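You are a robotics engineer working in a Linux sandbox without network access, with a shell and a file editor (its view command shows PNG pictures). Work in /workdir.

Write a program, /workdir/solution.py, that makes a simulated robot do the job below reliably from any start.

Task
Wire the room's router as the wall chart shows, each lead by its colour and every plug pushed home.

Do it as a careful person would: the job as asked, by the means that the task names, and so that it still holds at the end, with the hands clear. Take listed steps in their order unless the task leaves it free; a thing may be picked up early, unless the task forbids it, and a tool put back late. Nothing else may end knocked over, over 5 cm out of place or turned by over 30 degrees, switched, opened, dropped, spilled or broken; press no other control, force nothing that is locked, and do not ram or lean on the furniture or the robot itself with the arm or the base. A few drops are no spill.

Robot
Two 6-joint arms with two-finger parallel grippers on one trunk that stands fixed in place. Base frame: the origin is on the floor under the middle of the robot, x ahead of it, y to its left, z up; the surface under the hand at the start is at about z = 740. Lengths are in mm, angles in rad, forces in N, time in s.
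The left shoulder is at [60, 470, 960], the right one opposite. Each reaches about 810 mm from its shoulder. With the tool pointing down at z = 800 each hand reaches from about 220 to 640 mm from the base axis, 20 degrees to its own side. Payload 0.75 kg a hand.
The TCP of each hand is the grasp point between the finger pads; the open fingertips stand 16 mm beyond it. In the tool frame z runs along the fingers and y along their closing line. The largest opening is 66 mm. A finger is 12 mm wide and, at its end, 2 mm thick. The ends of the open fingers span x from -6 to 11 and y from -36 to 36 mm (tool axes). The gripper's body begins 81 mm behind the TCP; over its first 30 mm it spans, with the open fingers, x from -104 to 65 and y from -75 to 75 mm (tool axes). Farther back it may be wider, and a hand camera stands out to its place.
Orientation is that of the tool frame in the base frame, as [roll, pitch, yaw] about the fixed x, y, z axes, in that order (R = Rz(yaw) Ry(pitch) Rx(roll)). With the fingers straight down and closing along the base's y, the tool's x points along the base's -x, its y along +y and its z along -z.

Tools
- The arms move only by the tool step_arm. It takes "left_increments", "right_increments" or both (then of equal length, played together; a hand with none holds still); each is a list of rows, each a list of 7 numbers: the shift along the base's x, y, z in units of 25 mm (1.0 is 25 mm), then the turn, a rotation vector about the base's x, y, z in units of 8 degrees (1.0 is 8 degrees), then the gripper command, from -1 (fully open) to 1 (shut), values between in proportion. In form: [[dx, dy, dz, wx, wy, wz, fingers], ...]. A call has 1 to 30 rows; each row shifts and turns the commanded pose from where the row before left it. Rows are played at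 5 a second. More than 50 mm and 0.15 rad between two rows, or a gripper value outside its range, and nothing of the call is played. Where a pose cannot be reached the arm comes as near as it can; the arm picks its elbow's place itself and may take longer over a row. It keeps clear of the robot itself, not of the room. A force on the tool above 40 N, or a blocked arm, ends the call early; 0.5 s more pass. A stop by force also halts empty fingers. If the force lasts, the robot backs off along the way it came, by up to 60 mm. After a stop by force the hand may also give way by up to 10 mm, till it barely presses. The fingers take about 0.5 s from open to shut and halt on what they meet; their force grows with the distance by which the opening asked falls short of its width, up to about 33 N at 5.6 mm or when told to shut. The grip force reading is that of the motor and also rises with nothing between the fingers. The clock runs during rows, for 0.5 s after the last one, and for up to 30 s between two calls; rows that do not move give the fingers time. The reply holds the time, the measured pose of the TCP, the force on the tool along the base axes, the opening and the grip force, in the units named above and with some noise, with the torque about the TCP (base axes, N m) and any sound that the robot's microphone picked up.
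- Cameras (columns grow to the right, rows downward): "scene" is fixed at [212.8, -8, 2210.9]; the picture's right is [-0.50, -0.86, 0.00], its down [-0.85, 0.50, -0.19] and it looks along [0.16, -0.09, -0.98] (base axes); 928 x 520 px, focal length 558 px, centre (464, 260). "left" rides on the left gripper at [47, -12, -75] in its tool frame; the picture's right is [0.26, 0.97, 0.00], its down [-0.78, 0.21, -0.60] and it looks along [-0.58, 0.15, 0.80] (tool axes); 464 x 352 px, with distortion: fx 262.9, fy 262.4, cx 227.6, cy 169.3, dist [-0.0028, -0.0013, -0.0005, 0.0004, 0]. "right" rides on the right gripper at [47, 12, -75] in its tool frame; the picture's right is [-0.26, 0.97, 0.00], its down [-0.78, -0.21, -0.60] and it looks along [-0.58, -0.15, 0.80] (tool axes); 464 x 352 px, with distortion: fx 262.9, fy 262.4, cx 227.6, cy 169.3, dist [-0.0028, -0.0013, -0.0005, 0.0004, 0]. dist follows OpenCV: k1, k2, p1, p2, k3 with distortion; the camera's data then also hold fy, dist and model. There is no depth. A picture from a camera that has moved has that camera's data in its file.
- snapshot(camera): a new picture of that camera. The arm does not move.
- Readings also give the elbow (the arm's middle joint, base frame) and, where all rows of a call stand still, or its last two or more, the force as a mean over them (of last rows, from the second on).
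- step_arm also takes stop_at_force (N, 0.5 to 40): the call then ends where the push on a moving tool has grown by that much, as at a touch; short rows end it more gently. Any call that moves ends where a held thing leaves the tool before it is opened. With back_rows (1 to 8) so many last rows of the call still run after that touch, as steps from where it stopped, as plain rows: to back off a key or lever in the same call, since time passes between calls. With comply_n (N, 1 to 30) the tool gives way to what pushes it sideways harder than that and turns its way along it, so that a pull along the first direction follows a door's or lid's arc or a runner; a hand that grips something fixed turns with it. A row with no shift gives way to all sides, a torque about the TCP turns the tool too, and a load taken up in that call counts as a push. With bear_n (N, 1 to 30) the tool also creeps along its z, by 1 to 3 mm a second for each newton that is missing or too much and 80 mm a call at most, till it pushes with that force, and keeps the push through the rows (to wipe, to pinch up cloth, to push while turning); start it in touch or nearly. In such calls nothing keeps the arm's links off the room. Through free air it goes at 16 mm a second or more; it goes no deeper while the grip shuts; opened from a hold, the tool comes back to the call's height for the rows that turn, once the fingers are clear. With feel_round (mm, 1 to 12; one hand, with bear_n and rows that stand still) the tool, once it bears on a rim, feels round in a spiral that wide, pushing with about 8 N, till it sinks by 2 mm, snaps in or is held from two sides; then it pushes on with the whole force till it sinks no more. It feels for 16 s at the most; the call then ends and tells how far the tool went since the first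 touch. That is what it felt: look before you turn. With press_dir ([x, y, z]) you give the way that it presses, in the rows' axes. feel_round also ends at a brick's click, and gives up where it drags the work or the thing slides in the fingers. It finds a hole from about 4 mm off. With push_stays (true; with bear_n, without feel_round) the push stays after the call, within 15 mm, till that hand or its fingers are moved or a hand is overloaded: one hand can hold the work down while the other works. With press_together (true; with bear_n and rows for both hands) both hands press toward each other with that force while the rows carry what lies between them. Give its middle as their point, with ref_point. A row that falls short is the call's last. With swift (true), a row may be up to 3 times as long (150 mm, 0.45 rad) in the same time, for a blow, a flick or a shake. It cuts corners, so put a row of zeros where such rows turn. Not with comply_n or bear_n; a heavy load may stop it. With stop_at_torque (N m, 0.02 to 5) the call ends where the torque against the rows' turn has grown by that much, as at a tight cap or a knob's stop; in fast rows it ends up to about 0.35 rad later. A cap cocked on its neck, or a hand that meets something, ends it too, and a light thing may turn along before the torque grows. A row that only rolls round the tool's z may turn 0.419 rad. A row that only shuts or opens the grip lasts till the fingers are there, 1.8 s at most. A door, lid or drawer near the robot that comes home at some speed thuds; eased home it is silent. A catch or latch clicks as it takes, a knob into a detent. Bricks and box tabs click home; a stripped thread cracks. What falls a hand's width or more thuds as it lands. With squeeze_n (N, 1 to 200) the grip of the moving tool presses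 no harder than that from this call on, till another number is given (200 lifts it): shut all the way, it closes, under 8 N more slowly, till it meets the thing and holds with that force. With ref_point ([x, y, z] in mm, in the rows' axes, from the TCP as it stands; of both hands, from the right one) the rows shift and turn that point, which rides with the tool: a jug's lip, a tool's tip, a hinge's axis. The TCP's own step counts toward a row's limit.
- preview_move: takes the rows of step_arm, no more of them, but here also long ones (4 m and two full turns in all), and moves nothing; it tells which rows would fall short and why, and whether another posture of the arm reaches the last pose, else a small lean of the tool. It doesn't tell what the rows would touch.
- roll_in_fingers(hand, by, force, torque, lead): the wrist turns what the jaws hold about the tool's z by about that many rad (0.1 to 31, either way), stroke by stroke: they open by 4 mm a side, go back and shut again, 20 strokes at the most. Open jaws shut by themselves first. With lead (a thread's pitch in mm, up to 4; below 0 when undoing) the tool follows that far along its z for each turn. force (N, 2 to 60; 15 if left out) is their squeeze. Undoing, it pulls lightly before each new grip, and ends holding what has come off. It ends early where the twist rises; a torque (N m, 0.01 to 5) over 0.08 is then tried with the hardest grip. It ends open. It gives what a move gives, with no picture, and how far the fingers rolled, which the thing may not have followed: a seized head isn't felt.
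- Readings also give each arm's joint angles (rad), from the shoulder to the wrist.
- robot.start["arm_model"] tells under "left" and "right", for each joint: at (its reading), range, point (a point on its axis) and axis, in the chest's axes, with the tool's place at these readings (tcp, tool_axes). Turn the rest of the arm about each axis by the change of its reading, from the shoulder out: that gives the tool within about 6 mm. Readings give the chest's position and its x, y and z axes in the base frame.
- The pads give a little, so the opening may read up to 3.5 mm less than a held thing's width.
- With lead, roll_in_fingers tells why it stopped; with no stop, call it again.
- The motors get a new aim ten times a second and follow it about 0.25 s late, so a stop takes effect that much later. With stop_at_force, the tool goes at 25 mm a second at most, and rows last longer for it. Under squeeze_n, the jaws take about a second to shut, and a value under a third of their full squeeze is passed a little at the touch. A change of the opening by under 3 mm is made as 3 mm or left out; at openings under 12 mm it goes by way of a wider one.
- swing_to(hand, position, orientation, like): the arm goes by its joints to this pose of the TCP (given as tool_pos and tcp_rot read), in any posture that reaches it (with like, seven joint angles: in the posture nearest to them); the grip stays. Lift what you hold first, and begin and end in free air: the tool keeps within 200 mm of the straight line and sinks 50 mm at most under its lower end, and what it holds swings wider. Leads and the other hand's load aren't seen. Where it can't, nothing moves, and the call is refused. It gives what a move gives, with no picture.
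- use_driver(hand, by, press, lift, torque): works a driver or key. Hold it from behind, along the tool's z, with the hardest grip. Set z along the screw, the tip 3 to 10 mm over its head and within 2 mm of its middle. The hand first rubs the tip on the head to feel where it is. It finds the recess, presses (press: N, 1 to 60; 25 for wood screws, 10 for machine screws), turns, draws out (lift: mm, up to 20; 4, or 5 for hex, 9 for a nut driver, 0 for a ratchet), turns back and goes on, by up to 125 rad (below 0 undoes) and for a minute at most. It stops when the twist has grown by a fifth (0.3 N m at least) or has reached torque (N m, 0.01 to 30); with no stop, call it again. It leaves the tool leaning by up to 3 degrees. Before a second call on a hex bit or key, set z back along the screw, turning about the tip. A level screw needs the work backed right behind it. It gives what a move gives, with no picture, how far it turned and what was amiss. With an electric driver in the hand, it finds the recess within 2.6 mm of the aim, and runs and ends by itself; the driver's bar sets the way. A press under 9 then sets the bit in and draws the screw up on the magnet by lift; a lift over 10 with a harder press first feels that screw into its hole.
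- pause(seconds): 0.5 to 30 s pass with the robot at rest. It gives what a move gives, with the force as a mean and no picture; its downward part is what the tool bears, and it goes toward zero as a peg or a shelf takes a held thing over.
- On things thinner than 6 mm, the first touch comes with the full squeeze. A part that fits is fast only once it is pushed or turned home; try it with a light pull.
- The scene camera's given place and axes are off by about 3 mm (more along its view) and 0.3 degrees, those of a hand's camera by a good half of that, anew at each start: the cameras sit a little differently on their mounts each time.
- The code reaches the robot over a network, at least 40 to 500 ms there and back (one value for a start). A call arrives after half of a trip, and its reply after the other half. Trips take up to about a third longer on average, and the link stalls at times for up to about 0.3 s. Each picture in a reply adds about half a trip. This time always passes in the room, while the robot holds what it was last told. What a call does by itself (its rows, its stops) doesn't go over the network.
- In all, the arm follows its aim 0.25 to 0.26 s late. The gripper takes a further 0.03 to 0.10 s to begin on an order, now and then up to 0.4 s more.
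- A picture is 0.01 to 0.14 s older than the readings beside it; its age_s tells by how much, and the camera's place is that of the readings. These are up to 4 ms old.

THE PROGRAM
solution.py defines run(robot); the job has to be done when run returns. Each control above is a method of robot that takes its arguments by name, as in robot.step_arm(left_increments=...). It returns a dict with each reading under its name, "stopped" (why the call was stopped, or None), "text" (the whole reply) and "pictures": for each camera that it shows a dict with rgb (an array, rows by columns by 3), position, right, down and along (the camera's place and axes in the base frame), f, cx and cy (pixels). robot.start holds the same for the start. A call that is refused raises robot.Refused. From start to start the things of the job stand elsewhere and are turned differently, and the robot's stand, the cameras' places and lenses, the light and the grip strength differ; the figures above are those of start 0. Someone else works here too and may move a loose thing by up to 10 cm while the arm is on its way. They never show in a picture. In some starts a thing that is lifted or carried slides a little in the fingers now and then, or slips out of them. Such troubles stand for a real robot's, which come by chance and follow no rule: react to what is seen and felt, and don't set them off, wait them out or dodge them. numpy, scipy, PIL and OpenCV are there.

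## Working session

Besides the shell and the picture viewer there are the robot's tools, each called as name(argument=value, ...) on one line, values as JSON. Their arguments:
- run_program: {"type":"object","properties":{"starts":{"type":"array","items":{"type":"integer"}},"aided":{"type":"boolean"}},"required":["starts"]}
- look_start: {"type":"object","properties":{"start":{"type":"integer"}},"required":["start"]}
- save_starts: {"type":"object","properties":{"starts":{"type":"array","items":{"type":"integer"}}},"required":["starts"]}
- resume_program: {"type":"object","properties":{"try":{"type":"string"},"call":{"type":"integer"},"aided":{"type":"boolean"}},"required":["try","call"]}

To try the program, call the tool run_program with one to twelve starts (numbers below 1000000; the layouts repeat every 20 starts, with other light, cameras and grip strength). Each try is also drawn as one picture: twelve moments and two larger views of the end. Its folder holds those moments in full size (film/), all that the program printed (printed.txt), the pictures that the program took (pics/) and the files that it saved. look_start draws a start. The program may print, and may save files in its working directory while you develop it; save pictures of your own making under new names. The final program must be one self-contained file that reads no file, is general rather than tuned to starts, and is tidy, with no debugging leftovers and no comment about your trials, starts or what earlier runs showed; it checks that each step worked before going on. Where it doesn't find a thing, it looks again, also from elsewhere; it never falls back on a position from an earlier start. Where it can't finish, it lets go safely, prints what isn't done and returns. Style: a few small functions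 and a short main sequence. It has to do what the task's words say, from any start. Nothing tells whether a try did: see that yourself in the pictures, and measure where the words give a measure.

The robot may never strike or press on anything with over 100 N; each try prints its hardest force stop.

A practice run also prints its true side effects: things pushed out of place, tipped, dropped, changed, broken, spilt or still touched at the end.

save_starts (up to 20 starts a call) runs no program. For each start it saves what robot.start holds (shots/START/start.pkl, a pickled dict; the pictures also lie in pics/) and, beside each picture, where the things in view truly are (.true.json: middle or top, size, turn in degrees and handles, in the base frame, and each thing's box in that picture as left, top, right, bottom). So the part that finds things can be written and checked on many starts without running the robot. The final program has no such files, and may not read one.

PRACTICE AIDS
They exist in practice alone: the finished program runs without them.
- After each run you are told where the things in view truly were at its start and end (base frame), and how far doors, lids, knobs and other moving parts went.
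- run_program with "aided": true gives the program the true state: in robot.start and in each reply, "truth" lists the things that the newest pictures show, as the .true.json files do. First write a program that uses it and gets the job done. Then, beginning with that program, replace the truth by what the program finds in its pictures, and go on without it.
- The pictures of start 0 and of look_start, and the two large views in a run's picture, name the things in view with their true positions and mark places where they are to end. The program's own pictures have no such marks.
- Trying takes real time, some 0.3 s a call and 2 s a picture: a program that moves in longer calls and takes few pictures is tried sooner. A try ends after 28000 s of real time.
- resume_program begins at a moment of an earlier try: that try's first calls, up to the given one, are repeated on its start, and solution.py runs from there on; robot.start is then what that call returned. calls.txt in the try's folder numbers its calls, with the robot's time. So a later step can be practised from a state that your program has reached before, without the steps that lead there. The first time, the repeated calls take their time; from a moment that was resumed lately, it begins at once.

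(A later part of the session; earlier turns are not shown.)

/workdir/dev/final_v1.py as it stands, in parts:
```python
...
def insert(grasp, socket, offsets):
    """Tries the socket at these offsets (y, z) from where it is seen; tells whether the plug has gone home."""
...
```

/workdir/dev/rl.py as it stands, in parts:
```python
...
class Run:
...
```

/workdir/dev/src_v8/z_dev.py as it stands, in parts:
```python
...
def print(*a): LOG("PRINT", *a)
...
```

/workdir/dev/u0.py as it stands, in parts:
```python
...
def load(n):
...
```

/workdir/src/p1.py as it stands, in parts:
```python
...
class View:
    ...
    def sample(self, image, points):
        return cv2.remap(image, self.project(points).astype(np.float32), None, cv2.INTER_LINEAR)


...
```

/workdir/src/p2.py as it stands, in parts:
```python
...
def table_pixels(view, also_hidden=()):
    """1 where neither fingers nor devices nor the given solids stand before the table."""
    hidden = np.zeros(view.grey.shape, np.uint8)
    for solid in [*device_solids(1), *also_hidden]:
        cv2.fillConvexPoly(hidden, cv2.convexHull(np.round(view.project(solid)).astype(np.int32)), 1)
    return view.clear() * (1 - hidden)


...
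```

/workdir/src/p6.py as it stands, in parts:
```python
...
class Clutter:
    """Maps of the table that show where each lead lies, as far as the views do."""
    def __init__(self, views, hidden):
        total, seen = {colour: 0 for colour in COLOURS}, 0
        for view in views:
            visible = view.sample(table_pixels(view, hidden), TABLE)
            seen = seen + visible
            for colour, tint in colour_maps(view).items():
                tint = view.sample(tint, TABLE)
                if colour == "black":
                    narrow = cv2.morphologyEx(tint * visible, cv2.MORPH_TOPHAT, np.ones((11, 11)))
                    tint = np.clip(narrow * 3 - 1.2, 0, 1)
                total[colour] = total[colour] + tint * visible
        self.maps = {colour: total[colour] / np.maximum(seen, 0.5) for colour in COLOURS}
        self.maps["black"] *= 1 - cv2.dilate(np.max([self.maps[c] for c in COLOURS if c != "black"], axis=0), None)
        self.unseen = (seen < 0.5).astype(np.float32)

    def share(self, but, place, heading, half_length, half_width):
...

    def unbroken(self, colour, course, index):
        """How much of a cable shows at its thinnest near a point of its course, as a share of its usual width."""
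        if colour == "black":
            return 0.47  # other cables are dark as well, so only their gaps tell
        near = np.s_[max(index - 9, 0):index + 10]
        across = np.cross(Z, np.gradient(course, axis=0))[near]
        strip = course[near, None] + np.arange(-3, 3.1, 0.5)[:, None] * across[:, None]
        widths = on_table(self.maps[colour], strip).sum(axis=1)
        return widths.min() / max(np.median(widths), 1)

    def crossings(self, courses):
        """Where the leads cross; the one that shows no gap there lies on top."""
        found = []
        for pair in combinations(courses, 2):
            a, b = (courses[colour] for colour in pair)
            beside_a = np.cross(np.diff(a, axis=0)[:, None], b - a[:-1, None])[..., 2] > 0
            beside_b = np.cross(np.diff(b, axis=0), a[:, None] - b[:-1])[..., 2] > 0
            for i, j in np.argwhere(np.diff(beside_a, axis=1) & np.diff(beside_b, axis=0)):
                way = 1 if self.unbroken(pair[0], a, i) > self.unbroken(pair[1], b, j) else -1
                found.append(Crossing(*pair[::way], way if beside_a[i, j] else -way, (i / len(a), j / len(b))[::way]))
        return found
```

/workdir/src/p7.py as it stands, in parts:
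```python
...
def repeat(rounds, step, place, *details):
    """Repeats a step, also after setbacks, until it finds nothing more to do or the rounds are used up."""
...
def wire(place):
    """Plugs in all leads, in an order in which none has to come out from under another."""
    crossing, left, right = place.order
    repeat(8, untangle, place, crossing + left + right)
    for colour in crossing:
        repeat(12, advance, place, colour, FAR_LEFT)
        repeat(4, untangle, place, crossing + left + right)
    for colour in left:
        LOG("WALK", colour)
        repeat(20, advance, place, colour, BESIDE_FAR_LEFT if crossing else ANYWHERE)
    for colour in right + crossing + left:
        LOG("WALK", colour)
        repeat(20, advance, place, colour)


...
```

```bash
cd /workdir; cat src/p1.py
```

```text
"""Wires the router as the wall chart shows.

Places are in the table frame unless said otherwise: the origin lies on the table under the middle of the
router's front, x runs into the devices, y to the left and z up. Lengths are in mm.
"""
from collections import Counter, namedtuple
from contextlib import suppress
from itertools import combinations, product

import cv2
import numpy as np
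from scipy.ndimage import gaussian_filter1d
from scipy.optimize import least_squares
from scipy.signal import find_peaks
from scipy.sparse import coo_matrix, csgraph
from scipy.spatial.transform import Rotation

SIDE = {"left": 1, "right": -1}
X, Y, Z = np.eye(3)

# ---------------------------------------------------------------- the devices

Device = namedtuple("Device", "y width depth lettering")  # lettering: 1 light on dark, -1 dark on light
Socket = namedtuple("Socket", "device word y")
Label = namedtuple("Label", "socket centre up size")

DEVICES = {"data outlet": Device(345, 70, 70, -1), "power supply": Device(215, 70, 110, 1),
           "router": Device(0, 240, 130, -1), "access point": Device(-215, 72, 100, -1),
           "TV receiver": Device(-360, 100, 120, 1)}
SOCKETS = [Socket("data outlet", "NET", 345), Socket("power supply", "DC", 215), Socket("router", "NET", 84),
           Socket("router", "DC", 28), Socket("router", "AP", -28), Socket("router", "TV", -84),
           Socket("access point", "AP", -215), Socket("TV receiver", "TV", -360)]
DEVICE_HEIGHT, SOCKET_HEIGHT = 62.4, 28.0
FRONT_LABELS = [Label(s, np.array([0, s.y, 51.6]), Z, 8.9) for s in SOCKETS]
TOP_LABELS = [Label(s, np.array([14.2, s.y, DEVICE_HEIGHT]), X, 11.0) for s in SOCKETS]

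# Letter: (advance, outlines as x, y, x, y, ...) in hundredths of the letter's height.
GLYPHS = {
    "N": (105, [[71, 0, 28, 77, 28, 0, 10, 0, 10, 100, 34, 100, 77, 22, 77, 100, 95, 100, 95, 0]]),
    "E": (97, [[10, 0, 10, 100, 88, 100, 88, 84, 31, 84, 31, 59, 84, 59, 84, 43, 31, 43, 31, 16, 91, 16, 91, 0]]),
    "T": (89, [[55, 84, 55, 0, 34, 0, 34, 84, 2, 84, 2, 100, 87, 100, 87, 84]]),
    "D": (105, [[10, 0, 10, 100, 55, 100, 85, 87, 99, 51, 88, 17, 58, 0],
                [31, 16, 31, 84, 55, 83, 72, 72, 78, 51, 71, 27, 52, 16]]),
    "C": (105, [[56, 15, 73, 20, 83, 34, 101, 27, 84, 6, 56, -1, 19, 12, 6, 50, 19, 88, 56, 101, 84, 94, 100, 74,
                 81, 69, 72, 81, 56, 85, 34, 76, 27, 50, 35, 24]]),
    "A": (105, [[80, 0, 72, 26, 33, 26, 25, 0, 4, 0, 40, 100, 65, 100, 101, 0], [52, 85, 38, 41, 67, 41]]),
    "P": (97, [[10, 0, 10, 100, 60, 100, 82, 92, 92, 68, 82, 44, 58, 35, 31, 35, 31, 0],
               [31, 51, 31, 84, 58, 83, 71, 68, 60, 52]]),
    "V": (97, [[59, 0, 38, 0, 1, 100, 23, 100, 49, 17, 74, 100, 96, 100]]),
}

# ---------------------------------------------------------------- arm geometry

UPPER_ARM, FOREARM, HAND = 305.94, 300.0, 200.0
FLANGE_TO_TOOL = np.array([[0, 0, 1.0], [0, 1, 0], [-1, 0, 0]])
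# Outline of the open finger at +y as its camera sees it, in the tool frame: inner edge, tip, outer edge.
FINGER = np.array([[-14.0, 33, -52], [-3.5, 33, 17], [6.8, 33, 16.5], [6.8, 34.5, 16.5], [18, 61, -44]])


def turn(axis, angle):
    """Rotation matrix about the x, y or z axis (0, 1, 2)."""
    i, j = (axis + 1) % 3, (axis + 2) % 3
    m = np.eye(3)
    m[i, i] = m[j, j] = np.cos(angle)
    m[j, i], m[i, j] = np.sin(angle), -np.sin(angle)
    return m


def tool_axes(heading, tilt):
    """Fingers down, leaning by tilt towards the heading and closing across it (degrees)."""
    return turn(2, np.radians(heading)) @ turn(1, -np.radians(tilt)) @ np.diag([-1.0, 1, -1])


def shoulder(hand):
    return np.array([60.0, 470 * SIDE[hand], 960])


def forward(hand, joints):
    """Place and axes of the tool in the base frame, and a point and direction of each joint's axis."""
    place, axes, hinges = shoulder(hand), np.eye(3), []
    for angle, axis, length in zip(joints, (2, 1, 1, 0, 1, 0), (0, UPPER_ARM, FOREARM, 0, 0, HAND)):
        hinges.append((place, axes[:, axis]))
        axes = axes @ turn(axis, angle)
        place = place + length * axes[:, 0]
    return place, axes @ FLANGE_TO_TOOL, hinges


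def inverse(hand, place, axes):
    """Joint angles, elbow up, for a pose in the base frame; the arm is stretched out if it is too far."""
    wrist = place - HAND * axes[:, 2] - shoulder(hand)
    span = np.linalg.norm(wrist)
    waist, rise = np.arctan2(wrist[1], wrist[0]), np.arcsin(wrist[2] / span)
    upper = rise + np.arccos(min(1, (UPPER_ARM ** 2 + span ** 2 - FOREARM ** 2) / (2 * UPPER_ARM * span)))
    fore = rise - np.arccos(min(1, (FOREARM ** 2 + span ** 2 - UPPER_ARM ** 2) / (2 * FOREARM * span)))
    rest = (turn(2, waist) @ turn(1, -fore)).T @ axes @ FLANGE_TO_TOOL.T
    return np.r_[waist, -upper, upper - fore, Rotation.from_matrix(rest).as_euler("XYX")]


def read_pose(reply, hand):
    return np.array(reply[hand + "_tool_pos"], float), Rotation.from_euler("xyz", reply[hand + "_tcp_rot"]).as_matrix()


def camera_pose(picture):
    return np.array(picture["position"], float), np.array([picture[k] for k in ("right", "down", "along")], float).T


# ---------------------------------------------------------------- calibration

class Calibration:
    """Where the table frame lies for one arm, and how far its joint readings and its camera's mount are off."""
    EXPECTED = np.r_[525, 0, 740, np.zeros(12)]
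    SPREAD = np.r_[12, 300, 3, np.radians([1.2, 0.6, 0.7, 1.7, 1.7, 3]), 2, 2, 2, np.radians([0.25, 0.25, 0.25])]

    def __init__(self, hand, start):
        self.hand = hand
        self.values = self.EXPECTED.copy()
        self.origin, self.offsets, self.mount_shift, self.mount_turn = np.split(self.values, [3, 9, 12])
        self.sightings = {}  # for each viewpoint: the view, points in the table frame, their pixels
        self.fingertips = None  # a view, points in the tool frame, their pixels
        self.white = np.full(3, 180.0)  # the table's colour in this camera
        place, axes = read_pose(start, hand)
        eye, eye_axes = camera_pose(start["pictures"][hand])
        self.mount = axes.T @ (eye - place), axes.T @ eye_axes

    def tool(self, joints):
        """True pose of the tool at these joint readings."""
        place, axes, _ = forward(self.hand, joints + self.offsets)
        return place - self.origin, axes

    def joints(self, place, axes):
        """Joint readings at which the tool truly has this pose."""
        return inverse(self.hand, place + self.origin, axes) - self.offsets

    def eye(self):
        """True pose of the camera in the tool frame."""
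        return self.mount[0] + self.mount_shift, cv2.Rodrigues(self.mount_turn)[0] @ self.mount[1]

    def add(self, view, points, found):
        """Takes in that these points appear at the found places; a newer view from nearby replaces an older one."""
        cell = tuple(np.round(forward(self.hand, view.joints)[0] / 60))
        self.sightings[cell] = view, np.array(points), view.project(found)
        self.fit()

    def fit(self):
        def misfit(scaled):
            self.values[:] = self.EXPECTED + scaled * self.SPREAD
            tip_view, tips, tip_pixels = self.fingertips
            seen = [view.project(points) - pixels for view, points, pixels in self.sightings.values()]
            seen = np.concatenate(seen + [tip_view.project_held(tips) - tip_pixels]).ravel() / 0.4
            return np.r_[seen / (1 + seen ** 2 / 4) ** 0.25, scaled]

        misfit(least_squares(misfit, (self.values - self.EXPECTED) / self.SPREAD, method="lm", ftol=1e-4).x)


class View:
    """A picture of a hand's camera, placed by the calibration as it now stands."""

    def __init__(self, calibration, picture):
        self.calibration = calibration
        self.rgb = np.asarray(picture["rgb"], np.float32)
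        self.grey = self.rgb.mean(axis=2)
        self.focal = np.array([picture["f"], picture.get("fy", picture["f"])])
        self.centre = np.array([picture["cx"], picture["cy"]])
        self.dist = np.array(picture.get("dist", np.zeros(5)), float)
        eye, eye_axes = camera_pose(picture)
        mount, mount_axes = calibration.mount
        axes = eye_axes @ mount_axes.T
        self.joints = inverse(calibration.hand, eye - axes @ mount, axes)

    def pose(self):
        place, axes = self.calibration.tool(self.joints)
        eye, eye_axes = self.calibration.eye()
        return place + axes @ eye, axes @ eye_axes

    def pixels(self, points, place, axes):
        rays = (np.asarray(points, float) - place) @ axes
        flat = np.clip(rays[..., :2] / np.maximum(rays[..., 2:], 1), -2, 2)
        square = (flat ** 2).sum(axis=-1, keepdims=True)
        k1, k2, p1, p2, k3 = self.dist
        tangent = np.array([p2, p1])
        radial = 1 + square * (k1 + square * (k2 + square * k3)) + 2 * (flat * tangent).sum(axis=-1, keepdims=True)
        return self.centre + self.focal * (flat * radial + square * tangent)

    def project(self, points):
        return self.pixels(points, *self.pose())

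    def project_held(self, points):
        """Pixels of points given in the tool frame."""
        return self.pixels(points, *self.calibration.eye())

    def fingers(self):
        return [self.project_held(FINGER * [1, side, 1]) for side in (1, -1)]

    def clear(self):
        """1 where the picture is not hidden by the open fingers."""
        hidden = np.zeros(self.grey.shape, np.uint8)
        for outline in self.fingers():
            ends = [outline[tip] + 4 * (outline[end] - outline[tip]) for end, tip in ((-1, -2), (0, 1))]
            cv2.fillPoly(hidden, [np.round(np.vstack([outline, ends])).astype(np.int32)], 1)
        return 1.0 - cv2.dilate(hidden, np.ones((9, 9))).astype(np.float32)

    def sample(self, image, points):
        return cv2.remap(image, self.project(points).astype(np.float32), None, cv2.INTER_LINEAR)


def grid(centre, across, down, half_width, half_height, step):
    """Points of a plane as rows and columns of a picture."""
    columns, rows = (step * np.arange(-n, n + 1) for n in (round(half_width / step), round(half_height / step)))
    return centre + columns[None, :, None] * across + rows[:, None, None] * down


def draw(outlines, shape):
    """Filled outlines (pixels) with soft edges."""
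    fine = np.zeros((shape[0] * 8, shape[1] * 8), np.uint8)
    cv2.fillPoly(fine, [np.round(np.asarray(o) * 8 + 3.5).astype(np.int32) for o in outlines], 255)
    return cv2.resize(fine, shape[::-1], interpolation=cv2.INTER_AREA).astype(np.float32) / 255


def peak(scores):
    """Best score and its place (column, row) from the map's middle, between the pixels; 0 if it is on the rim."""
    row, column = np.unravel_index(scores.argmax(), scores.shape)
    place = np.array([column, row]) - (np.array(scores.shape[::-1]) - 1) / 2
    if not (0 < row < scores.shape[0] - 1 and 0 < column < scores.shape[1] - 1):
        return 0.0, place
    for i, (a, b, c) in enumerate((scores[row, column - 1:column + 2], scores[row - 1:row + 2, column])):
        place[i] += (a - c) / (2 * (a - 2 * b + c) - 1e-9)
    return float(scores[row, column]), place


def sight_fingertips(views):
    """Adds both fingertips, which stay dark in all pictures of one hand, to the calibration."""
    view = views[0]
    brightest = np.max([v.grey for v in views], axis=0)
    pixels = []
    for outline in view.fingers():
        tip = outline[1:3].mean(axis=0)
        column, row = np.round(tip).astype(int)
        patch = brightest[row - 40:row + 41, column - 40:column + 41]
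        dark, light = np.percentile(patch, [10, 60])
        shape = cv2.GaussianBlur(draw([outline - [column - 22, row - 22]], (45, 45)), (0, 0), 0.8)
        shade = np.clip((light - patch) / (light - dark), 0.2, 0.8).astype(np.float32)
        score, shift = peak(cv2.matchTemplate(shade, shape, cv2.TM_CCOEFF_NORMED))
        if score < 0.85:
            return False
        pixels.append(tip + shift)
    tips = FINGER[1:3].mean(axis=0) * np.array([[1, 1, 1], [1, -1, 1]])
    view.calibration.fingertips = view, tips, np.array(pixels)
    view.calibration.fit()
    return True


def word_picture(word, height):
    """The word, so many pixels high, in the middle of a narrow margin."""
    outlines, pen = [], 0
    for letter in word:
        advance, shapes = GLYPHS[letter]
        outlines += [np.reshape(shape, (-1, 2)) + [pen, 0] for shape in shapes]
        pen += advance
    half = np.round(np.array([pen / 2 + 15, 75]) * height / 100).astype(int)
    return draw([(o - [pen / 2, 50]) * [1, -1] * height / 100 + half for o in outlines], tuple(2 * half[::-1] + 1))


def word_scores(view, points, label, step):
    """How well the label's word matches at each place of a plane, whatever shadows fall on it."""
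    patch = np.log(view.sample(view.grey, points) + 8) * DEVICES[label.socket.device].lettering
    stroke = 2 * round(0.22 * label.size / step) + 1
    ink = cv2.morphologyEx(patch, cv2.MORPH_TOPHAT, np.ones((stroke, stroke)))
    blur = 0.8 / np.maximum(label_scale(view, label), 0.3) / step
    word = cv2.GaussianBlur(word_picture(label.socket.word, label.size / step), (0, 0), blur[0], sigmaY=blur[1])
    return cv2.matchTemplate(ink, word, cv2.TM_CCOEFF_NORMED)


def label_scale(view, label):
    """Pixels to the mm, across and up the label."""
    middle, *beside = view.project(label.centre + np.array([0 * Y, Y, label.up]))
    return np.linalg.norm(beside - middle, axis=1)


def find_label(view, label, reach):
    """Where on its face the label appears, if it does within reach of its place."""
    step = 0.4
    points = grid(label.centre, -Y, -label.up, reach + label.size * 1.7, reach + label.size * 0.8, step)
    score, shift = peak(word_scores(view, points, label, step))
    return label.centre - step * (shift[0] * Y + shift[1] * label.up) if score > 0.7 else None


def sight_labels(view):
    """Adds the labels that are in plain sight to the calibration, and tells how many they were."""
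    clear, seen = view.clear(), []
    for label in FRONT_LABELS + TOP_LABELS:
        face = grid(label.centre, Y, label.up, label.size * 0.55 * len(label.socket.word), label.size * 0.6, 2)
        if label_scale(view, label).min() * label.size > 5 and view.sample(clear, face).min() > 0.99:
            found = find_label(view, label, 12)
            if found is not None:
                seen.append((label.centre, found))
    if seen:
        view.calibration.add(view, *zip(*seen))
    return len(seen)


def find_row(view):
    """Seeks the row of labels on the devices' tops, wherever it stands to the side, and fits the calibration."""
    step, best = 1.0, (0, [])
    for skew in np.radians([-6, -3, 0, 3, 6]):
        across, down = -turn(2, skew)[:, 1], -turn(2, skew)[:, 0]
        pivot = np.array([TOP_LABELS[0].centre[0], view.pose()[0][1], DEVICE_HEIGHT])
        maps = []
        for label in TOP_LABELS:
            centre = pivot - across * (label.centre[1] - pivot[1])
            points = grid(centre, across, down, 380, 70, step)
            scores = word_scores(view, points, label._replace(centre=pivot), step)
            top, left = (np.array(points.shape[:2]) - scores.shape) // 2
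            scores = np.pad(scores, ((top, top), (left, left))) * (view.sample(view.clear(), points) > 0.99)
            maps.append((label, points, scores))
        votes = sum(np.maximum(cv2.dilate(scores, np.ones((7, 15))) - 0.5, 0) for _, _, scores in maps)
        row, column = np.unravel_index(votes.argmax(), votes.shape)
        if votes.max() > best[0]:
            near = np.s_[max(row - 3, 0):row + 4, max(column - 7, 0):column + 8]
            best = votes.max(), [(label.centre, points[near].reshape(-1, 3)[scores[near].argmax()])
                                 for label, points, scores in maps if scores[near].max() > 0.62]
    if len(best[1]) < 3:
        return False
    view.calibration.add(view, *zip(*best[1]))
    return True
```

```bash
cd /workdir; cat src/p2.py; cat src/z_dev.py; cat dev/x2.py dev/u1.py dev/rl.py
```

```text
# ---------------------------------------------------------------- finding plugs

Plug = namedtuple("Plug", "colour place heading score")  # place: the middle of its body; heading: of its nose, degrees
Shape = namedtuple("Shape", "half_length width nose")

COLOURS = ("blue", "green", "yellow", "black")
LYING_HEIGHT = 7.0
TABLE_FRONT, TABLE_LEFT, TABLE_RIGHT = -290, 455, -440


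def shape_of(colour):
    return Shape(15, 14, 10) if colour == "black" else Shape(14, 16, 14)


def box(low, high):
    return np.array(np.meshgrid(*zip(low, high))).reshape(3, -1).T


def cone(*rings):
    """Points round the x axis, for each (x, radius)."""
    angles = np.linspace(0, 2 * np.pi, 12, endpoint=False)
    return np.array([[x, radius * np.cos(a), radius * np.sin(a)] for x, radius in rings for a in angles])


def plug_solids(colour):
    """Body, sleeve and the start of the cable; then the nose and more cable, which may look like anything."""
    half, width, nose = shape_of(colour)
    body = cone((-half, 6.9), (half, 6.9)) if colour == "black" else box((-half, -7.8, -6.8), (half, 7.8, 6.8))
    return ([body, cone((-half, 4), (-half - 11, 2.6)), cone((-half - 11, 2), (-half - 22, 2))],
            [cone((half + 2.5, 3), (half + nose, 3)), cone((-half - 22, 4), (-half - 30, 4))])


def device_solids(margin):
    return [box((-margin, d.y - d.width / 2 - margin, 0), (d.depth, d.y + d.width / 2 + margin, DEVICE_HEIGHT))
            for d in DEVICES.values()]


def table_pixels(view, also_hidden=()):
    """1 where neither fingers nor devices nor the given solids stand before the table."""
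    hidden = np.zeros(view.grey.shape, np.uint8)
    for solid in [*device_solids(1), *also_hidden]:
        cv2.fillConvexPoly(hidden, cv2.convexHull(np.round(view.project(solid)).astype(np.int32)), 1)
    return view.clear() * (1 - hidden)


def balance_white(view):
    spots = grid(np.array([-140, 0, 0]), Y, X, 430, 130, 8)
    table = view.sample(view.rgb, spots)[view.sample(table_pixels(view), spots) > 0.99]
    if len(table) > 100:
        view.calibration.white = np.median(table, axis=0)


def colour_maps(view):
    """For each colour of lead, how much each pixel looks like it; a plug stands out from the table by about 1."""
    balanced = cv2.GaussianBlur(view.rgb, (0, 0), 0.6) / view.calibration.white
    red, green, blue = np.log(balanced + 0.05).transpose(2, 0, 1)
    tints = {"blue": (blue - red - 0.25) / 0.5, "green": (green - np.maximum(red, blue) - 0.1) / 0.3,
             "yellow": (np.minimum(red, green + 0.15) - blue - 0.35) / 0.5}
    maps = {colour: np.clip(tint, 0, 1).astype(np.float32) for colour, tint in tints.items()}
    maps["black"] = (np.max([red, green, blue], axis=0) / -1.3).astype(np.float32)
    return maps


def evidence(view, also_hidden=()):
    """For each colour its map, and the pixels that count: those that nothing hides, not even another lead."""
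    maps, seen = colour_maps(view), table_pixels(view, also_hidden)
    others = {colour: np.max([maps[c] for c in COLOURS if c not in (colour, "black")], axis=0) for colour in COLOURS}
    return {colour: (maps[colour], seen * (others[colour] < 0.5)) for colour in COLOURS}


def slopes(image):
    smooth = cv2.GaussianBlur(image, (0, 0), 0.8)
    return np.dstack([cv2.Sobel(smooth, cv2.CV_32F, *order, scale=0.125) for order in ((1, 0), (0, 1))])


def plug_edges(colour, place, heading, eye, step):
    """The edges of a plug as seen from the eye, on the level plane through its place."""
    half = round(52 / step)
    drawn = []
    for solids in plug_solids(colour):
        layers = []
        for solid in solids:
            rays = place + solid @ turn(2, np.radians(heading)).T - eye
            flat = eye + rays * (place[2] - eye[2]) / rays[:, 2:] - place
            outline = cv2.convexHull((half - flat[:, 1::-1] / step).astype(np.float32))
            layers.append(draw([outline], (2 * half + 1,) * 2))
        drawn.append(np.max(layers, axis=0))
    edges = slopes(drawn[0]) * (1 - drawn[1] * (1 - drawn[0]))[..., None]
    return edges / np.linalg.norm(edges, axis=2).sum()


def fit_plug(view, colour, maps, place, headings, step, reach, trust=0.0):
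    """The plug that fits best within reach of a place, at one of the headings.

    Its score is the share of its edges that are seen, less the trust in that place for each square mm off it.
    """
    eye = view.pose()[0]
    tint, seen = (view.sample(m, grid(place, -Y, -X, 52 + reach, 52 + reach, step)) for m in maps)
    edges = slopes(tint)
    edges *= seen[..., None] / np.hypot(np.linalg.norm(edges, axis=2, keepdims=True), 0.06)
    plugs = []
    for heading in headings:
        scores = cv2.matchTemplate(edges, plug_edges(colour, place, heading, eye, step), cv2.TM_CCORR)
        squares = ((np.arange(len(scores)) - (len(scores) - 1) / 2) * step) ** 2
        score, shift = peak(scores - trust * np.add.outer(squares, squares))
        plugs.append(Plug(colour, place - step * np.r_[shift[::-1], 0], (heading + 180) % 360 - 180, score))
    return max(plugs, key=lambda plug: plug.score)


def find_plugs(view, colours, also_hidden=()):
    """The plugs of these colours that lie on the table in plain sight."""
    spots = grid(np.array([-125, (TABLE_LEFT + TABLE_RIGHT) / 2, LYING_HEIGHT]), -Y, -X,
                 (TABLE_LEFT - TABLE_RIGHT) / 2, 165, 2)
    maps, plugs = evidence(view, also_hidden), []
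    for colour in colours:
        tint, seen = (view.sample(m, spots) for m in maps[colour])
        bulk = cv2.blur(cv2.morphologyEx(tint * seen, cv2.MORPH_TOPHAT, np.ones((15, 15))) * seen, (6, 6))
        for _ in range(10):
            row, column = np.unravel_index(bulk.argmax(), bulk.shape)
            if bulk[row, column] < 0.45:
                break
            cv2.circle(bulk, (int(column), int(row)), 9, 0, -1)
            rough = fit_plug(view, colour, maps[colour], spots[row, column], np.arange(-180, 180, 12), 1.6, 18)
            if rough.score > 0.4:
                headings = rough.heading + np.add.outer([0, 180], np.arange(-8, 9, 2)).ravel()
                plugs.append(fit_plug(view, colour, maps[colour], rough.place, headings, 0.8, 6))
    return distinct([plug for plug in plugs if plug.score > 0.5])


def distinct(plugs):
    """The best sighting of each plug, best first."""
    kept = []
    for plug in sorted(plugs, key=lambda p: -p.score):
        if not any(same(other, plug) for other in kept):
            kept.append(plug)
    return kept


def same(a, b):
    """Whether two sightings are of one plug."""
    return a.colour == b.colour and distance(a.place, b.place) < 20


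def distance(a, b):
    return float(np.linalg.norm(np.subtract(a, b)[:2]))
import pickle, traceback
np.set_printoptions(precision=1, suppress=True, linewidth=200, legacy="1.25")
_L = []; _T = []
def LOG(*a):
    _T.append(f"[{_R.n} {_R.t:.0f}] " + " ".join(str(x) for x in a).replace("array", ""))
class _Stop(BaseException): pass
class _Proxy:
    n = 0; t = 0
    def __init__(s, robot): s.robot = robot; s.start = robot.start; s.Refused = robot.Refused
    def __getattr__(s, name):
        def call(**kw):
            if s.n > 2000: raise _Stop()
            r = getattr(s.robot, name)(**kw); s.n += 1
            s.t = float(r["text"].split("time: ")[1].split()[0]) if "time: " in r["text"] else s.t
            k = {a: b for a, b in r.items() if a != "pictures"}
            if r.get("pictures"): k["pictures"] = {h: dict(p, rgb=None) for h, p in r["pictures"].items()}
            k["call"] = (name, kw); k["cal"] = {h: c.values.copy() for h, c in _C.items()}; k["white"] = {h: c.white for h, c in _C.items()}; _L.append(k)
            ex = [l for l in r["text"].split("\n") if not any(l.startswith(q) for q in ("left", "right", "time", "chest", "taken", "stops so far")) or "reach" in l]
            if ex: LOG("TEXT", ex)
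            return r
        return call
_C = {}
_ci = Calibration.__init__
def _init(s, hand, start): _ci(s, hand, start); _C[hand] = s
Calibration.__init__ = _init
_print = print
def print(*a): LOG("PRINT", *a)
_run = run
def run(robot):
    global _R
    _R = _Proxy(robot)
    try: _run(_R)
    except BaseException: LOG("EXC", traceback.format_exc())
    open("log.txt", "w").write("\n".join(_T) + "\n"); pickle.dump(_L, open("log.pkl", "wb"))
    pickle.dump({k: ({h: dict(p, rgb=None) for h, p in v.items()} if k == "pictures" else v) for k, v in robot.start.items()}, open("st.pkl", "wb"))
    _print("snaps", sum("pushed" in l and "snap" in l for l in _T), "pokes", sum("] poke" in l for l in _T), "plans", sum("PLAN" in l for l in _T), "prints", sum("PRINT" in l for l in _T), "exc", sum("EXC" in l for l in _T), "calls", _R.n)
import sys; sys.path.insert(0,'dev')
from x1 import *
from multiprocessing import Pool
def work(name):
    out=[]
    try: S=surveys(name)
    except Exception as e: return out
    T=open(f'runs/{name}/log.txt').read()
    for _,n,R,idx,P in S:
        if re.search(rf'\[{n} \d+\] CROSS \[[^\]]*\] \[\]',T) or any(len(p)<2 for p in P.values()): continue
        vs=[R.view(i) for i in idx]; C=Clutter(vs,[]); K={c:C.trace(P[c]) for c in ('green','black','blue','yellow')}
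        for c in C.crossings(K):
            p=K[c.upper][int(round(c.shares[0]*len(K[c.upper])))]
            ix={col:int(np.linalg.norm(K[col]-p,axis=1).argmin()) for col in (c.upper,c.lower)}
            out.append(dict(name=name,n=n,idx=idx,c=tuple(c),p=p,K={k:K[k] for k in ix},ix=ix,old={col:float(C.unbroken(col,K[col],ix[col])) for col in ix}))
    return out
if __name__=='__main__':
    names=[d[5:] for d in sorted(glob.glob('runs/0[12]*_start*')) if os.path.exists(d+'/log.txt') and d[5:8]>='018']
    with Pool(4) as p: X=sum(p.map(work,names,1),[])
    pickle.dump(X,open('dev/x2.pkl','wb')); print(len(X))
import sys,time; sys.path.insert(0,'dev')
from u0 import *
import sol
sol.LOG=print
cache=pickle.load(open('dev/u1.pkl','rb'))
order=['green','black','blue','yellow']
for n in STARTS:
    vs=load(n)[1]
    plugs=[Plug(*p) for p in cache[n]]
    P={c:sorted([p for p in plugs if p.colour==c][:2],key=lambda p:-p.place[1]) for c in order}
    print(n,end=' '); e=plan_parting(order,P,Clutter(vs,[]))
    if e: print('     ',e)
# load a run: L = replies with pictures attached lazily
import sys,pickle,glob,os,json; sys.path.insert(0,'/workdir/dev')
from sol import *
np.set_printoptions(precision=1,suppress=True,linewidth=200)
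class Run:
    def __init__(s,name):
        s.dir=f'/workdir/runs/{name}'; s.L=pickle.load(open(s.dir+'/log.pkl','rb'))
        fs=sorted((f for f in glob.glob(s.dir+'/pics/*.png') if not os.path.basename(f).startswith('000')),key=lambda f:int(os.path.basename(f).split('_')[0]))
        idx=[i for i,r in enumerate(s.L) if r['call'][0]=='snapshot']
        s.files=dict(zip(idx,fs)); s.n=(len(idx),len(fs))
    def start(s):
        if os.path.exists(s.dir+'/st.pkl'): return pickle.load(open(s.dir+'/st.pkl','rb'))
        n=int(s.dir.split('start')[-1])
        return pickle.load(open(f'/workdir/shots/{n%20}/start.pkl','rb'))
    def cal(s,h,i):
        r=s.L[[k for k in s.files if h in s.L[k]['pictures']][0]]
        k=[k for k in s.files if h in s.L[k]['pictures']][0]
        st=dict(s.L[k-1]); st['pictures']=r['pictures']
        c=Calibration(h,st); c.values[:]=s.L[min(i+1,len(s.L)-1)]['cal'][h]
        if 'white' in s.L[0]: c.white=s.L[min(i+1,len(s.L)-1)]['white'][h]
        return c
    def view(s,i):
        h=list(s.L[i]['pictures'])[0]
        return View(s.cal(h,i),dict(s.L[i]['pictures'][h],rgb=cv2.imread(s.files[i])[...,::-1]))
def overlay(v,P,gain=True):
    im=np.ascontiguousarray(np.clip(v.rgb*220/np.percentile(v.rgb,97),0,255).astype(np.uint8))
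    for p in P:
        for so in plug_solids(p.colour)[0]:
            cv2.polylines(im,[cv2.convexHull((v.project(p.place+so@turn(2,np.radians(p.heading)).T)*16).astype(np.int32))],True,(255,0,0),1,cv2.LINE_AA,4)
    im=np.ascontiguousarray(im[::-1,::-1])
    for p in P: cv2.putText(im,'%.2f'%p.score,tuple((np.array([463,351])-v.project(p.place)+[12,0]).astype(int)),0,.45,(255,0,255),1)
    return im
def sheet(ims,cols,name='m.png',scale=1):
    H=max(i.shape[0] for i in ims);W=max(i.shape[1] for i in ims)
    M=np.zeros((-(-len(ims)//cols)*H,cols*W,3),np.uint8)
    for k,i in enumerate(ims): M[k//cols*H:k//cols*H+i.shape[0],k%cols*W:k%cols*W+i.shape[1]]=i
    if scale!=1: M=cv2.resize(M,None,fx=scale,fy=scale,interpolation=cv2.INTER_CUBIC if scale>1 else cv2.INTER_AREA)
    cv2.imwrite('/workdir/view/'+name,M[...,::-1])
```

```bash
cd /workdir; cat src/p3.py src/p5.py
```

```text
# ---------------------------------------------------------------- moving

OPEN, NARROW = 66.0, 28.0


class Setback(Exception):
    """A step did not work out; the table is looked over anew."""


class Arm:
    """One arm. Its joints are soft and stick, so the command has to lead the readings."""
    SLACK = np.array([0.0015, 0.0155, 0.009, 0.002, 0.003, 0.001])  # rad that a moving joint trails its command
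    STIFFNESS = np.array([78, 350, 300, 62, 150, 12]) * 1000  # N mm / rad

    def __init__(self, robot, hand):
        self.robot, self.hand = robot, hand
        self.calibration = Calibration(hand, robot.start)
        self.joints = inverse(hand, *read_pose(robot.start, hand))
        self.lead = np.zeros(6)
        self.opening = self.width = OPEN
        self.force = np.zeros(3)
        self.sounds = []

    def pose(self):
        return self.calibration.tool(self.joints)

    def held(self, point):
        """Where a point of the tool frame is."""
        place, axes = self.pose()
        return place + axes @ point

    def reaches(self, place, axes):
        """Whether the pose can be had with the elbow and the wrist well bent."""
        _, lift, elbow, roll, wrist, spin = self.calibration.joints(place, axes)
        return lift < -0.19 and 0.42 < elbow < 2.45 and 0.33 < wrist < 2.0 and abs(roll) < 1.9 and abs(spin) < 2.7

    def send(self, *changes, pace=30, rest=1):
        """Changes the commanded joint angles leg by leg, the tool going straight and at most so many mm a row."""
        rows = []
        for change in changes:
            aim = self.joints + self.lead
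            (here, axes, _), (there, new_axes, _) = forward(self.hand, aim), forward(self.hand, aim + change)
            whole = np.r_[(there - here) / 25, Rotation.from_matrix(new_axes @ axes.T).as_rotvec(degrees=True) / 8]
            count = 1 + int(np.pi / 2 * max(np.linalg.norm(whole[:3]) * 25 / pace, np.linalg.norm(whole[3:]) / 0.9))
            shares = [*np.diff(-np.cos(np.linspace(0, np.pi, count + 1))) / 2, *[0] * rest]
            rows += [[*(whole * share).tolist(), 1 - 2 * self.opening / OPEN] for share in shares]
            self.lead = self.lead + change
        for first in range(0, len(rows), 30):
            try:
                self.take(self.robot.step_arm(**{self.hand + "_increments": rows[first:first + 30]}))
            except self.robot.Refused as refusal:
                self.lead = np.zeros(6)
                raise Setback(f"a move of the {self.hand} arm was refused: {refusal}")

    def take(self, reply):
        joints = inverse(self.hand, *read_pose(reply, self.hand))
        self.lead, self.joints = self.lead - (joints - self.joints), joints
        self.width, self.force = reply[self.hand + "_width"], np.array(reply[self.hand + "_ft_force"])
        self.sounds += [line for line in reply["text"].splitlines() if line.startswith("heard")]
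        if reply["stopped"]:
            self.lead = np.zeros(6)
            raise Setback(f"the {self.hand} arm was stopped: {reply['stopped']}")

    def step_to(self, place, axes, pace=30):
        """One go at a pose in free air, with each joint's slack taken up; none is turned back for a trifle."""
        way = self.calibration.joints(place, axes) - self.joints
        idle = (way * self.lead < 0) & (abs(way) < self.SLACK / 8)
        self.send(np.where(idle, 0, way + np.sign(way) * self.SLACK - self.lead), pace=pace)

    def move(self, place, axes, pace=30, within=8.0):
        """Goes to a pose, with further goes while it is not within so many mm and nothing bears the hand."""
        for _ in range(3):
            self.step_to(place, axes, pace)
            if self.force[2] > 7:
                break
            self.lead = np.clip(self.lead, -self.SLACK, self.SLACK)
            if np.linalg.norm(self.pose()[0] - place) < within:
                break

    def glide(self, places, axes):
        """Goes through places along a line. The joints' slack is averaged on the way, so no jolt is chased."""
        self.step_to(places[0], axes, pace=8)
        slack = self.lead
        for count, place in enumerate(places[1:], 2):
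            self.send(self.calibration.joints(place, axes) - self.joints + slack - self.lead, pace=5)
            slack = slack + (self.lead - slack) / count
            LOG("   glide", self.pose()[0] - place, self.force)

    def shove(self, point, line, axes, force):
        """Pushes a held point along a line in x with about this force, and eases off; returns the x that it is at."""
        place, now, hinges = forward(self.hand, self.joints + self.calibration.offsets)
        motion = np.array([np.r_[np.cross(axis, place + now @ point - pivot), axis] for pivot, axis in hinges]).T
        slack = np.sign(np.linalg.solve(motion, np.eye(6)[0])) * self.SLACK
        way = self.calibration.joints(np.r_[self.held(point)[0], line[1:]] - axes @ point, axes) - self.joints
        give = motion[0] / self.STIFFNESS
        with suppress(Setback):  # a firm push may count as a blocked arm
            self.send(way + slack + force * give - self.lead, (4 - force) * give, pace=14, rest=3)
        LOG("   push", force, self.held(point) - line, self.force)
        return self.held(point)[0]

    def relax(self):
        """Takes the command back to where the arm is, so that it no longer presses."""
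        self.send(-self.lead, pace=10)

    def grip(self, opening):
        self.opening = opening
        self.send(np.zeros(6), rest=4)

    def picture(self):
        return View(self.calibration, self.robot.snapshot(camera=self.hand)["pictures"][self.hand])

    def look(self):
        """A picture with the fingers open, which also refines the calibration."""
        view = self.picture()
        sight_labels(view)
        balance_white(view)
        return view
# ---------------------------------------------------------------- handling a plug

PAD = np.array([1.5, 0, 16.5])  # the middle of the fingers' ends, in the tool frame
WATCHED = np.array([-22, 0, 90])  # where a thing shows well between the open fingers, in the tool frame
AERIALS = box((78, -245, 0), (220, -185, 145))
BY_BODY, BY_CABLE = (-3, 2, -8), (-20, -32)  # places along a plug
CARRY_HEIGHT = 70
SEARCH = [(0, -0.3), (0, -1), (-1.4, -0.3), (1.4, -0.3), (0, 1.3), (0, -2.6), (0, 2.9)]  # y and z round a socket


class Grasp:
    """A way to hold a plug from above and behind: by a place along it (from its body's middle) and at a tilt.

    A high grasp keeps the fingertips above any cable that lies on the table beside the plug.
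    """

    def __init__(self, arm, plug, along, tilt, high=False):
        self.arm, self.plug, self.along, self.tilt = arm, plug, along, tilt
        self.colour, self.shape = plug.colour, shape_of(plug.colour)
        self.level = tool_axes(0, tilt)
        ends = (5.5 if high else 2.0) + 5.5 * abs(np.sin(np.radians(tilt)))  # their height over the table
        self.body = PAD - self.level.T @ [along, 0, ends - LYING_HEIGHT]  # the body's middle in the tool frame

    def pose(self, place, heading=0):
        """The tool's pose when the plug is at this place."""
        axes = tool_axes(heading, self.tilt)
        return place - axes @ self.body, axes

    def renewed(self, along=-2):
        """The usual grasp of the same plug at the same tilt."""
        return Grasp(self.arm, self.plug, along, self.tilt)

    def watch_pose(self):
        axes = tool_axes(self.plug.heading, self.tilt)
        return self.plug.place - axes @ WATCHED, axes

    def nose(self):
        return self.body + self.level.T @ X * (self.shape.half_length + self.shape.nose)

    def can_hold_at(self, place, heading=0):
        pose = self.pose(place, heading)
        return self.arm.reaches(*pose) and clears_devices(*pose, NARROW)

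    def can_take(self):
        return (self.can_hold_at(self.plug.place, self.plug.heading)
                and self.arm.reaches(*self.watch_pose()) and clears_devices(*self.watch_pose(), OPEN))

    def check(self):
        by_body = self.along > -self.shape.half_length
        if not (-3.5 < self.arm.width - self.shape.width < 1 if by_body else 1 < self.arm.width < 10):
            raise Setback(f"the fingers are {self.arm.width} mm apart, so the {self.colour} plug is not between them")


def clears_devices(place, axes, opening):
    """Whether the fingers and the gripper's body keep off the devices."""
    slices = [(16.5 - h, -4 - 0.28 * h, 7 + 0.25 * h, opening / 2 + 2 + 0.45 * h) for h in range(0, 51, 10)]
    slices += [(z, -22, 30, opening / 2 + 50) for z in (-42, -60)] + [(z, -104, 65, 75) for z in (-81, -111)]
    hand = np.array([[x, share * side, z] for z, *xs, side in slices for x in xs for share in np.linspace(-1, 1, 7)])
    points = place + hand @ axes.T
    return not any(((points > solid.min(axis=0)) & (points < solid.max(axis=0) + 4 * Z)).all(axis=1).any()
                   for solid in [*device_solids(3), AERIALS])


def come_down(grasp, place, heading, heights=(26, 12, 4, 0)):
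    """Lowers the hand in ever shorter steps, so that it lands gently and where it should."""
    place, axes = grasp.pose(place, heading)
    slope = Z - 0.3 * turn(2, np.radians(heading))[:, 0]
    for height in heights:
        grasp.arm.move(place + height * slope, axes, pace=4 + height / 2, within=4 + height / 8)
        LOG("   down", height, axes.T @ (grasp.arm.pose()[0] - place - height * slope), grasp.arm.force)
        if grasp.arm.force[2] > 7:
            return grasp.arm.relax()


def clasp(grasp, plug):
    """Brings the fingers down on both sides of the plug and shuts them."""
    arm = grasp.arm
    arm.opening = NARROW
    come_down(grasp, plug.place, plug.heading)
    arm.grip(0)
    grasp.check()
    place, axes = arm.pose()
    grasp.body = axes.T @ (plug.place - place) * [1, 0, 1]
    LOG("took", arm.width, grasp.body)


def carry(grasp, spot, heading):
    """Takes the held plug over the other leads to above a spot."""
    here, axes = grasp.arm.pose()
    lifted = np.array([min(here[0] - 10, -50), here[1], grasp.pose(LYING_HEIGHT * Z)[0][2] + CARRY_HEIGHT])
    for pose in (lifted, axes), grasp.pose(spot + CARRY_HEIGHT * Z, heading):
        grasp.arm.move(*pose, pace=20, within=15)
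        grasp.check()


def let_go(arm):
    """Opens the fingers and draws them off what they held."""
    arm.grip(max(arm.opening, NARROW))
    place, axes = arm.pose()
    arm.move(place + 30 * Z - 10 * axes[:, 2], axes, pace=15, within=15)
    arm.opening = OPEN
    arm.move(place + 70 * Z - 30 * axes[:, 2], axes, within=15)


def settle(grasp, spot, heading):
    """Lets the held plug lie down flat on a bare spot of the table, between the fingers, and grasps it anew."""
    arm, fresh = grasp.arm, grasp.renewed()
    come_down(grasp.renewed((grasp.level @ (PAD - grasp.body))[0]), spot, heading, heights=(26, 13, 5))
    arm.grip(grasp.shape.width + 4)
    come_down(fresh, spot, heading, heights=[0])
    arm.grip(0)
    fresh.check()
    place, axes = arm.pose()
    fresh.body = axes.T @ (np.r_[arm.held(fresh.body)[:2], LYING_HEIGHT] - place) * [1, 0, 1]
    arm.move(*fresh.pose(spot + 26 * Z, heading), pace=10)
    return fresh


def hold_before(grasp, mouth, gap):
    """Brings the plug's nose to so many mm before a socket's mouth."""
    grasp.arm.move(mouth + gap * (0.08 * Z - X) - grasp.level @ grasp.nose(), grasp.level, pace=gap / 2, within=6)


def line_up(grasp, socket):
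    """Sees exactly where the plug sits in the grip, with the table behind it, and returns the socket's mouth."""
    arm, label = grasp.arm, FRONT_LABELS[SOCKETS.index(socket)]
    mouth = np.array([0, socket.y, SOCKET_HEIGHT])
    hold_before(grasp, mouth, 58)
    grasp.check()
    view = arm.picture()
    tint = colour_maps(view)[grasp.colour]
    plug = fit_plug(view, grasp.colour, (tint, np.ones_like(tint)), arm.held(grasp.body), [0], 0.4, 14, 0.001)
    LOG("held", plug.place - arm.held(grasp.body), round(plug.score, 2))
    if plug.score < 0.35:
        raise Setback(f"the {grasp.colour} plug does not sit well between the fingers")
    grasp.body = grasp.body + arm.pose()[1].T @ (plug.place - arm.held(grasp.body))
    for gap in (34, 21):
        hold_before(grasp, mouth, gap)
    found = find_label(arm.picture(), label, 4)
    LOG("label", None if found is None else found - label.centre)
    return mouth if found is None else mouth + found - label.centre


def push_home(grasp, line):
    """Pushes harder each time, as long as the nose seems to be in the socket; tells whether it has snapped in."""
    arm, heard = grasp.arm, len(grasp.arm.sounds)
    for force, least_depth in ((14, 1.5), (21, 3), (24, 3.5), (27, 0)):
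        depth = arm.shove(grasp.nose(), line, grasp.level, force)
        snapped = any("snap" in sound for sound in arm.sounds[heard:])
        astray = np.linalg.norm((arm.held(grasp.nose()) - line)[1:]) > 2.5
        if snapped or astray or not least_depth < depth < grasp.shape.nose + 3:
            break
    if snapped:  # the catch takes a little before the plug is all the way in
        arm.shove(grasp.nose(), line, grasp.level, min(force + 4, 27))
    LOG("pushed", force, arm.held(grasp.nose()) - line, arm.force, arm.sounds[heard:])
    arm.relax()
    return snapped


def insert(grasp, socket, offsets):
    """Tries the socket at these offsets (y, z) from where it is seen; tells whether the plug has gone home."""
    arm = grasp.arm
    for offset in offsets:
        aim = line_up(grasp, socket) + np.r_[0, offset]
        arm.glide([aim + x * X - grasp.level @ grasp.nose() for x in (-15, -11, -7, -3, 3)], grasp.level)
        LOG("poke", offset, grasp.arm.held(grasp.nose()) - aim)
        if push_home(grasp, aim):
            return True
        askew = arm.held(grasp.nose())[0] > 5  # it went in and jammed
        arm.move(aim - 22 * X - grasp.level @ grasp.nose(), grasp.level, pace=8)
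        if askew:
            break
    return False
```

```bash
cd /workdir; python - <<'P'
s=open('src/p6.py').read()
old=s[s.index('    def unbroken(self, colour, course, index):'):s.index('    def crossings(self, courses):')]
new='''    def unbroken(self, colour, course, index):
        """The share of a cable's colour that is left at the deepest gap near a point of its course."""
        if colour == "black":
            return 0.47  # other cables are dark as well, so only their gaps tell
        steps = np.clip(index + np.arange(-10, 10.1, 0.25), 0, len(course) - 1)
        line, way = interp1d(range(len(course)), [course, np.gradient(course, axis=0)], axis=1)(steps)
        across = np.cross(Z, way) / np.linalg.norm(way, axis=1, keepdims=True)
        strip = line[:, None] + np.arange(-5, 5.1, 0.5)[:, None] * across[:, None]
        shares = []
        for view in self.views:
            visible = table_pixels(view)
            if view.sample(visible, strip)[20:-20].min() > 0.99:
                profile = view.sample(vividness(view, colour) * visible, strip).max(axis=1) + 0.01
                rim = np.minimum(np.maximum.accumulate(profile), np.maximum.accumulate(profile[::-1])[::-1])
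                shares.append((profile / rim).min())
        return np.median(shares or 0.5)

'''
s=s.replace(old,new)
s=s.replace('''        self.unseen = (seen < 0.5).astype(np.float32)
''','''        self.views, self.unseen = views, (seen < 0.5).astype(np.float32)
''')
open('src/p6.py','w').write(s)
s=open('src/p2.py').read()
s=s.replace('''def evidence(view, also_hidden=()):''','''def vividness(view, colour):
    """How far a bright colour stands above the others in each pixel; it is low wherever the picture is dark."""
    red, green, blue = (view.rgb / view.calibration.white).astype(np.float32).transpose(2, 0, 1)
    excess = {"blue": blue - np.maximum(red, green), "green": green - np.maximum(red, blue),
              "yellow": np.minimum(red, green) - blue}
    return np.maximum(excess[colour], 0)


def evidence(view, also_hidden=()):''')
open('src/p2.py','w').write(s)
s=open('src/p1.py').read()
s=s.replace('from scipy.ndimage import','from scipy.interpolate import interp1d\nfrom scipy.ndimage import')
open('src/p1.py','w').write(s)
s=open('src/p7.py').read()
s=s.replace('repeat(8, untangle','repeat(12, untangle').replace('repeat(4, untangle','repeat(8, untangle')
open('src/p7.py','w').write(s)
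P
sh dev/build.sh; cp dev/final_v1.py /tmp/keep_final_v1.py
cat > dev/x4.py <<'P'
import sys; sys.path.insert(0,'dev')
from rl import *
X3=pickle.load(open('dev/x3.pkl','rb'))
runs={}; bad=0
for k,x in enumerate(X3):
    R=runs.get(x['name']) or runs.setdefault(x['name'],Run(x['name']))
    C=Clutter.__new__(Clutter); C.views=[R.view(i) for i in x['idx']]
    for c in x['ix']:
        if c!='black':
            a=C.unbroken(c,x['K'][c],x['ix'][c]); b=np.median(x['new'][c]) if x['new'][c] else .5
            if abs(a-b)>1e-3: bad+=1; print(k,c,a,b)
print(len(X3),bad)
P
time python dev/x4.py
```

```text
129 0
real	0m24.160s
user	0m23.001s
sys	0m1.104s
```

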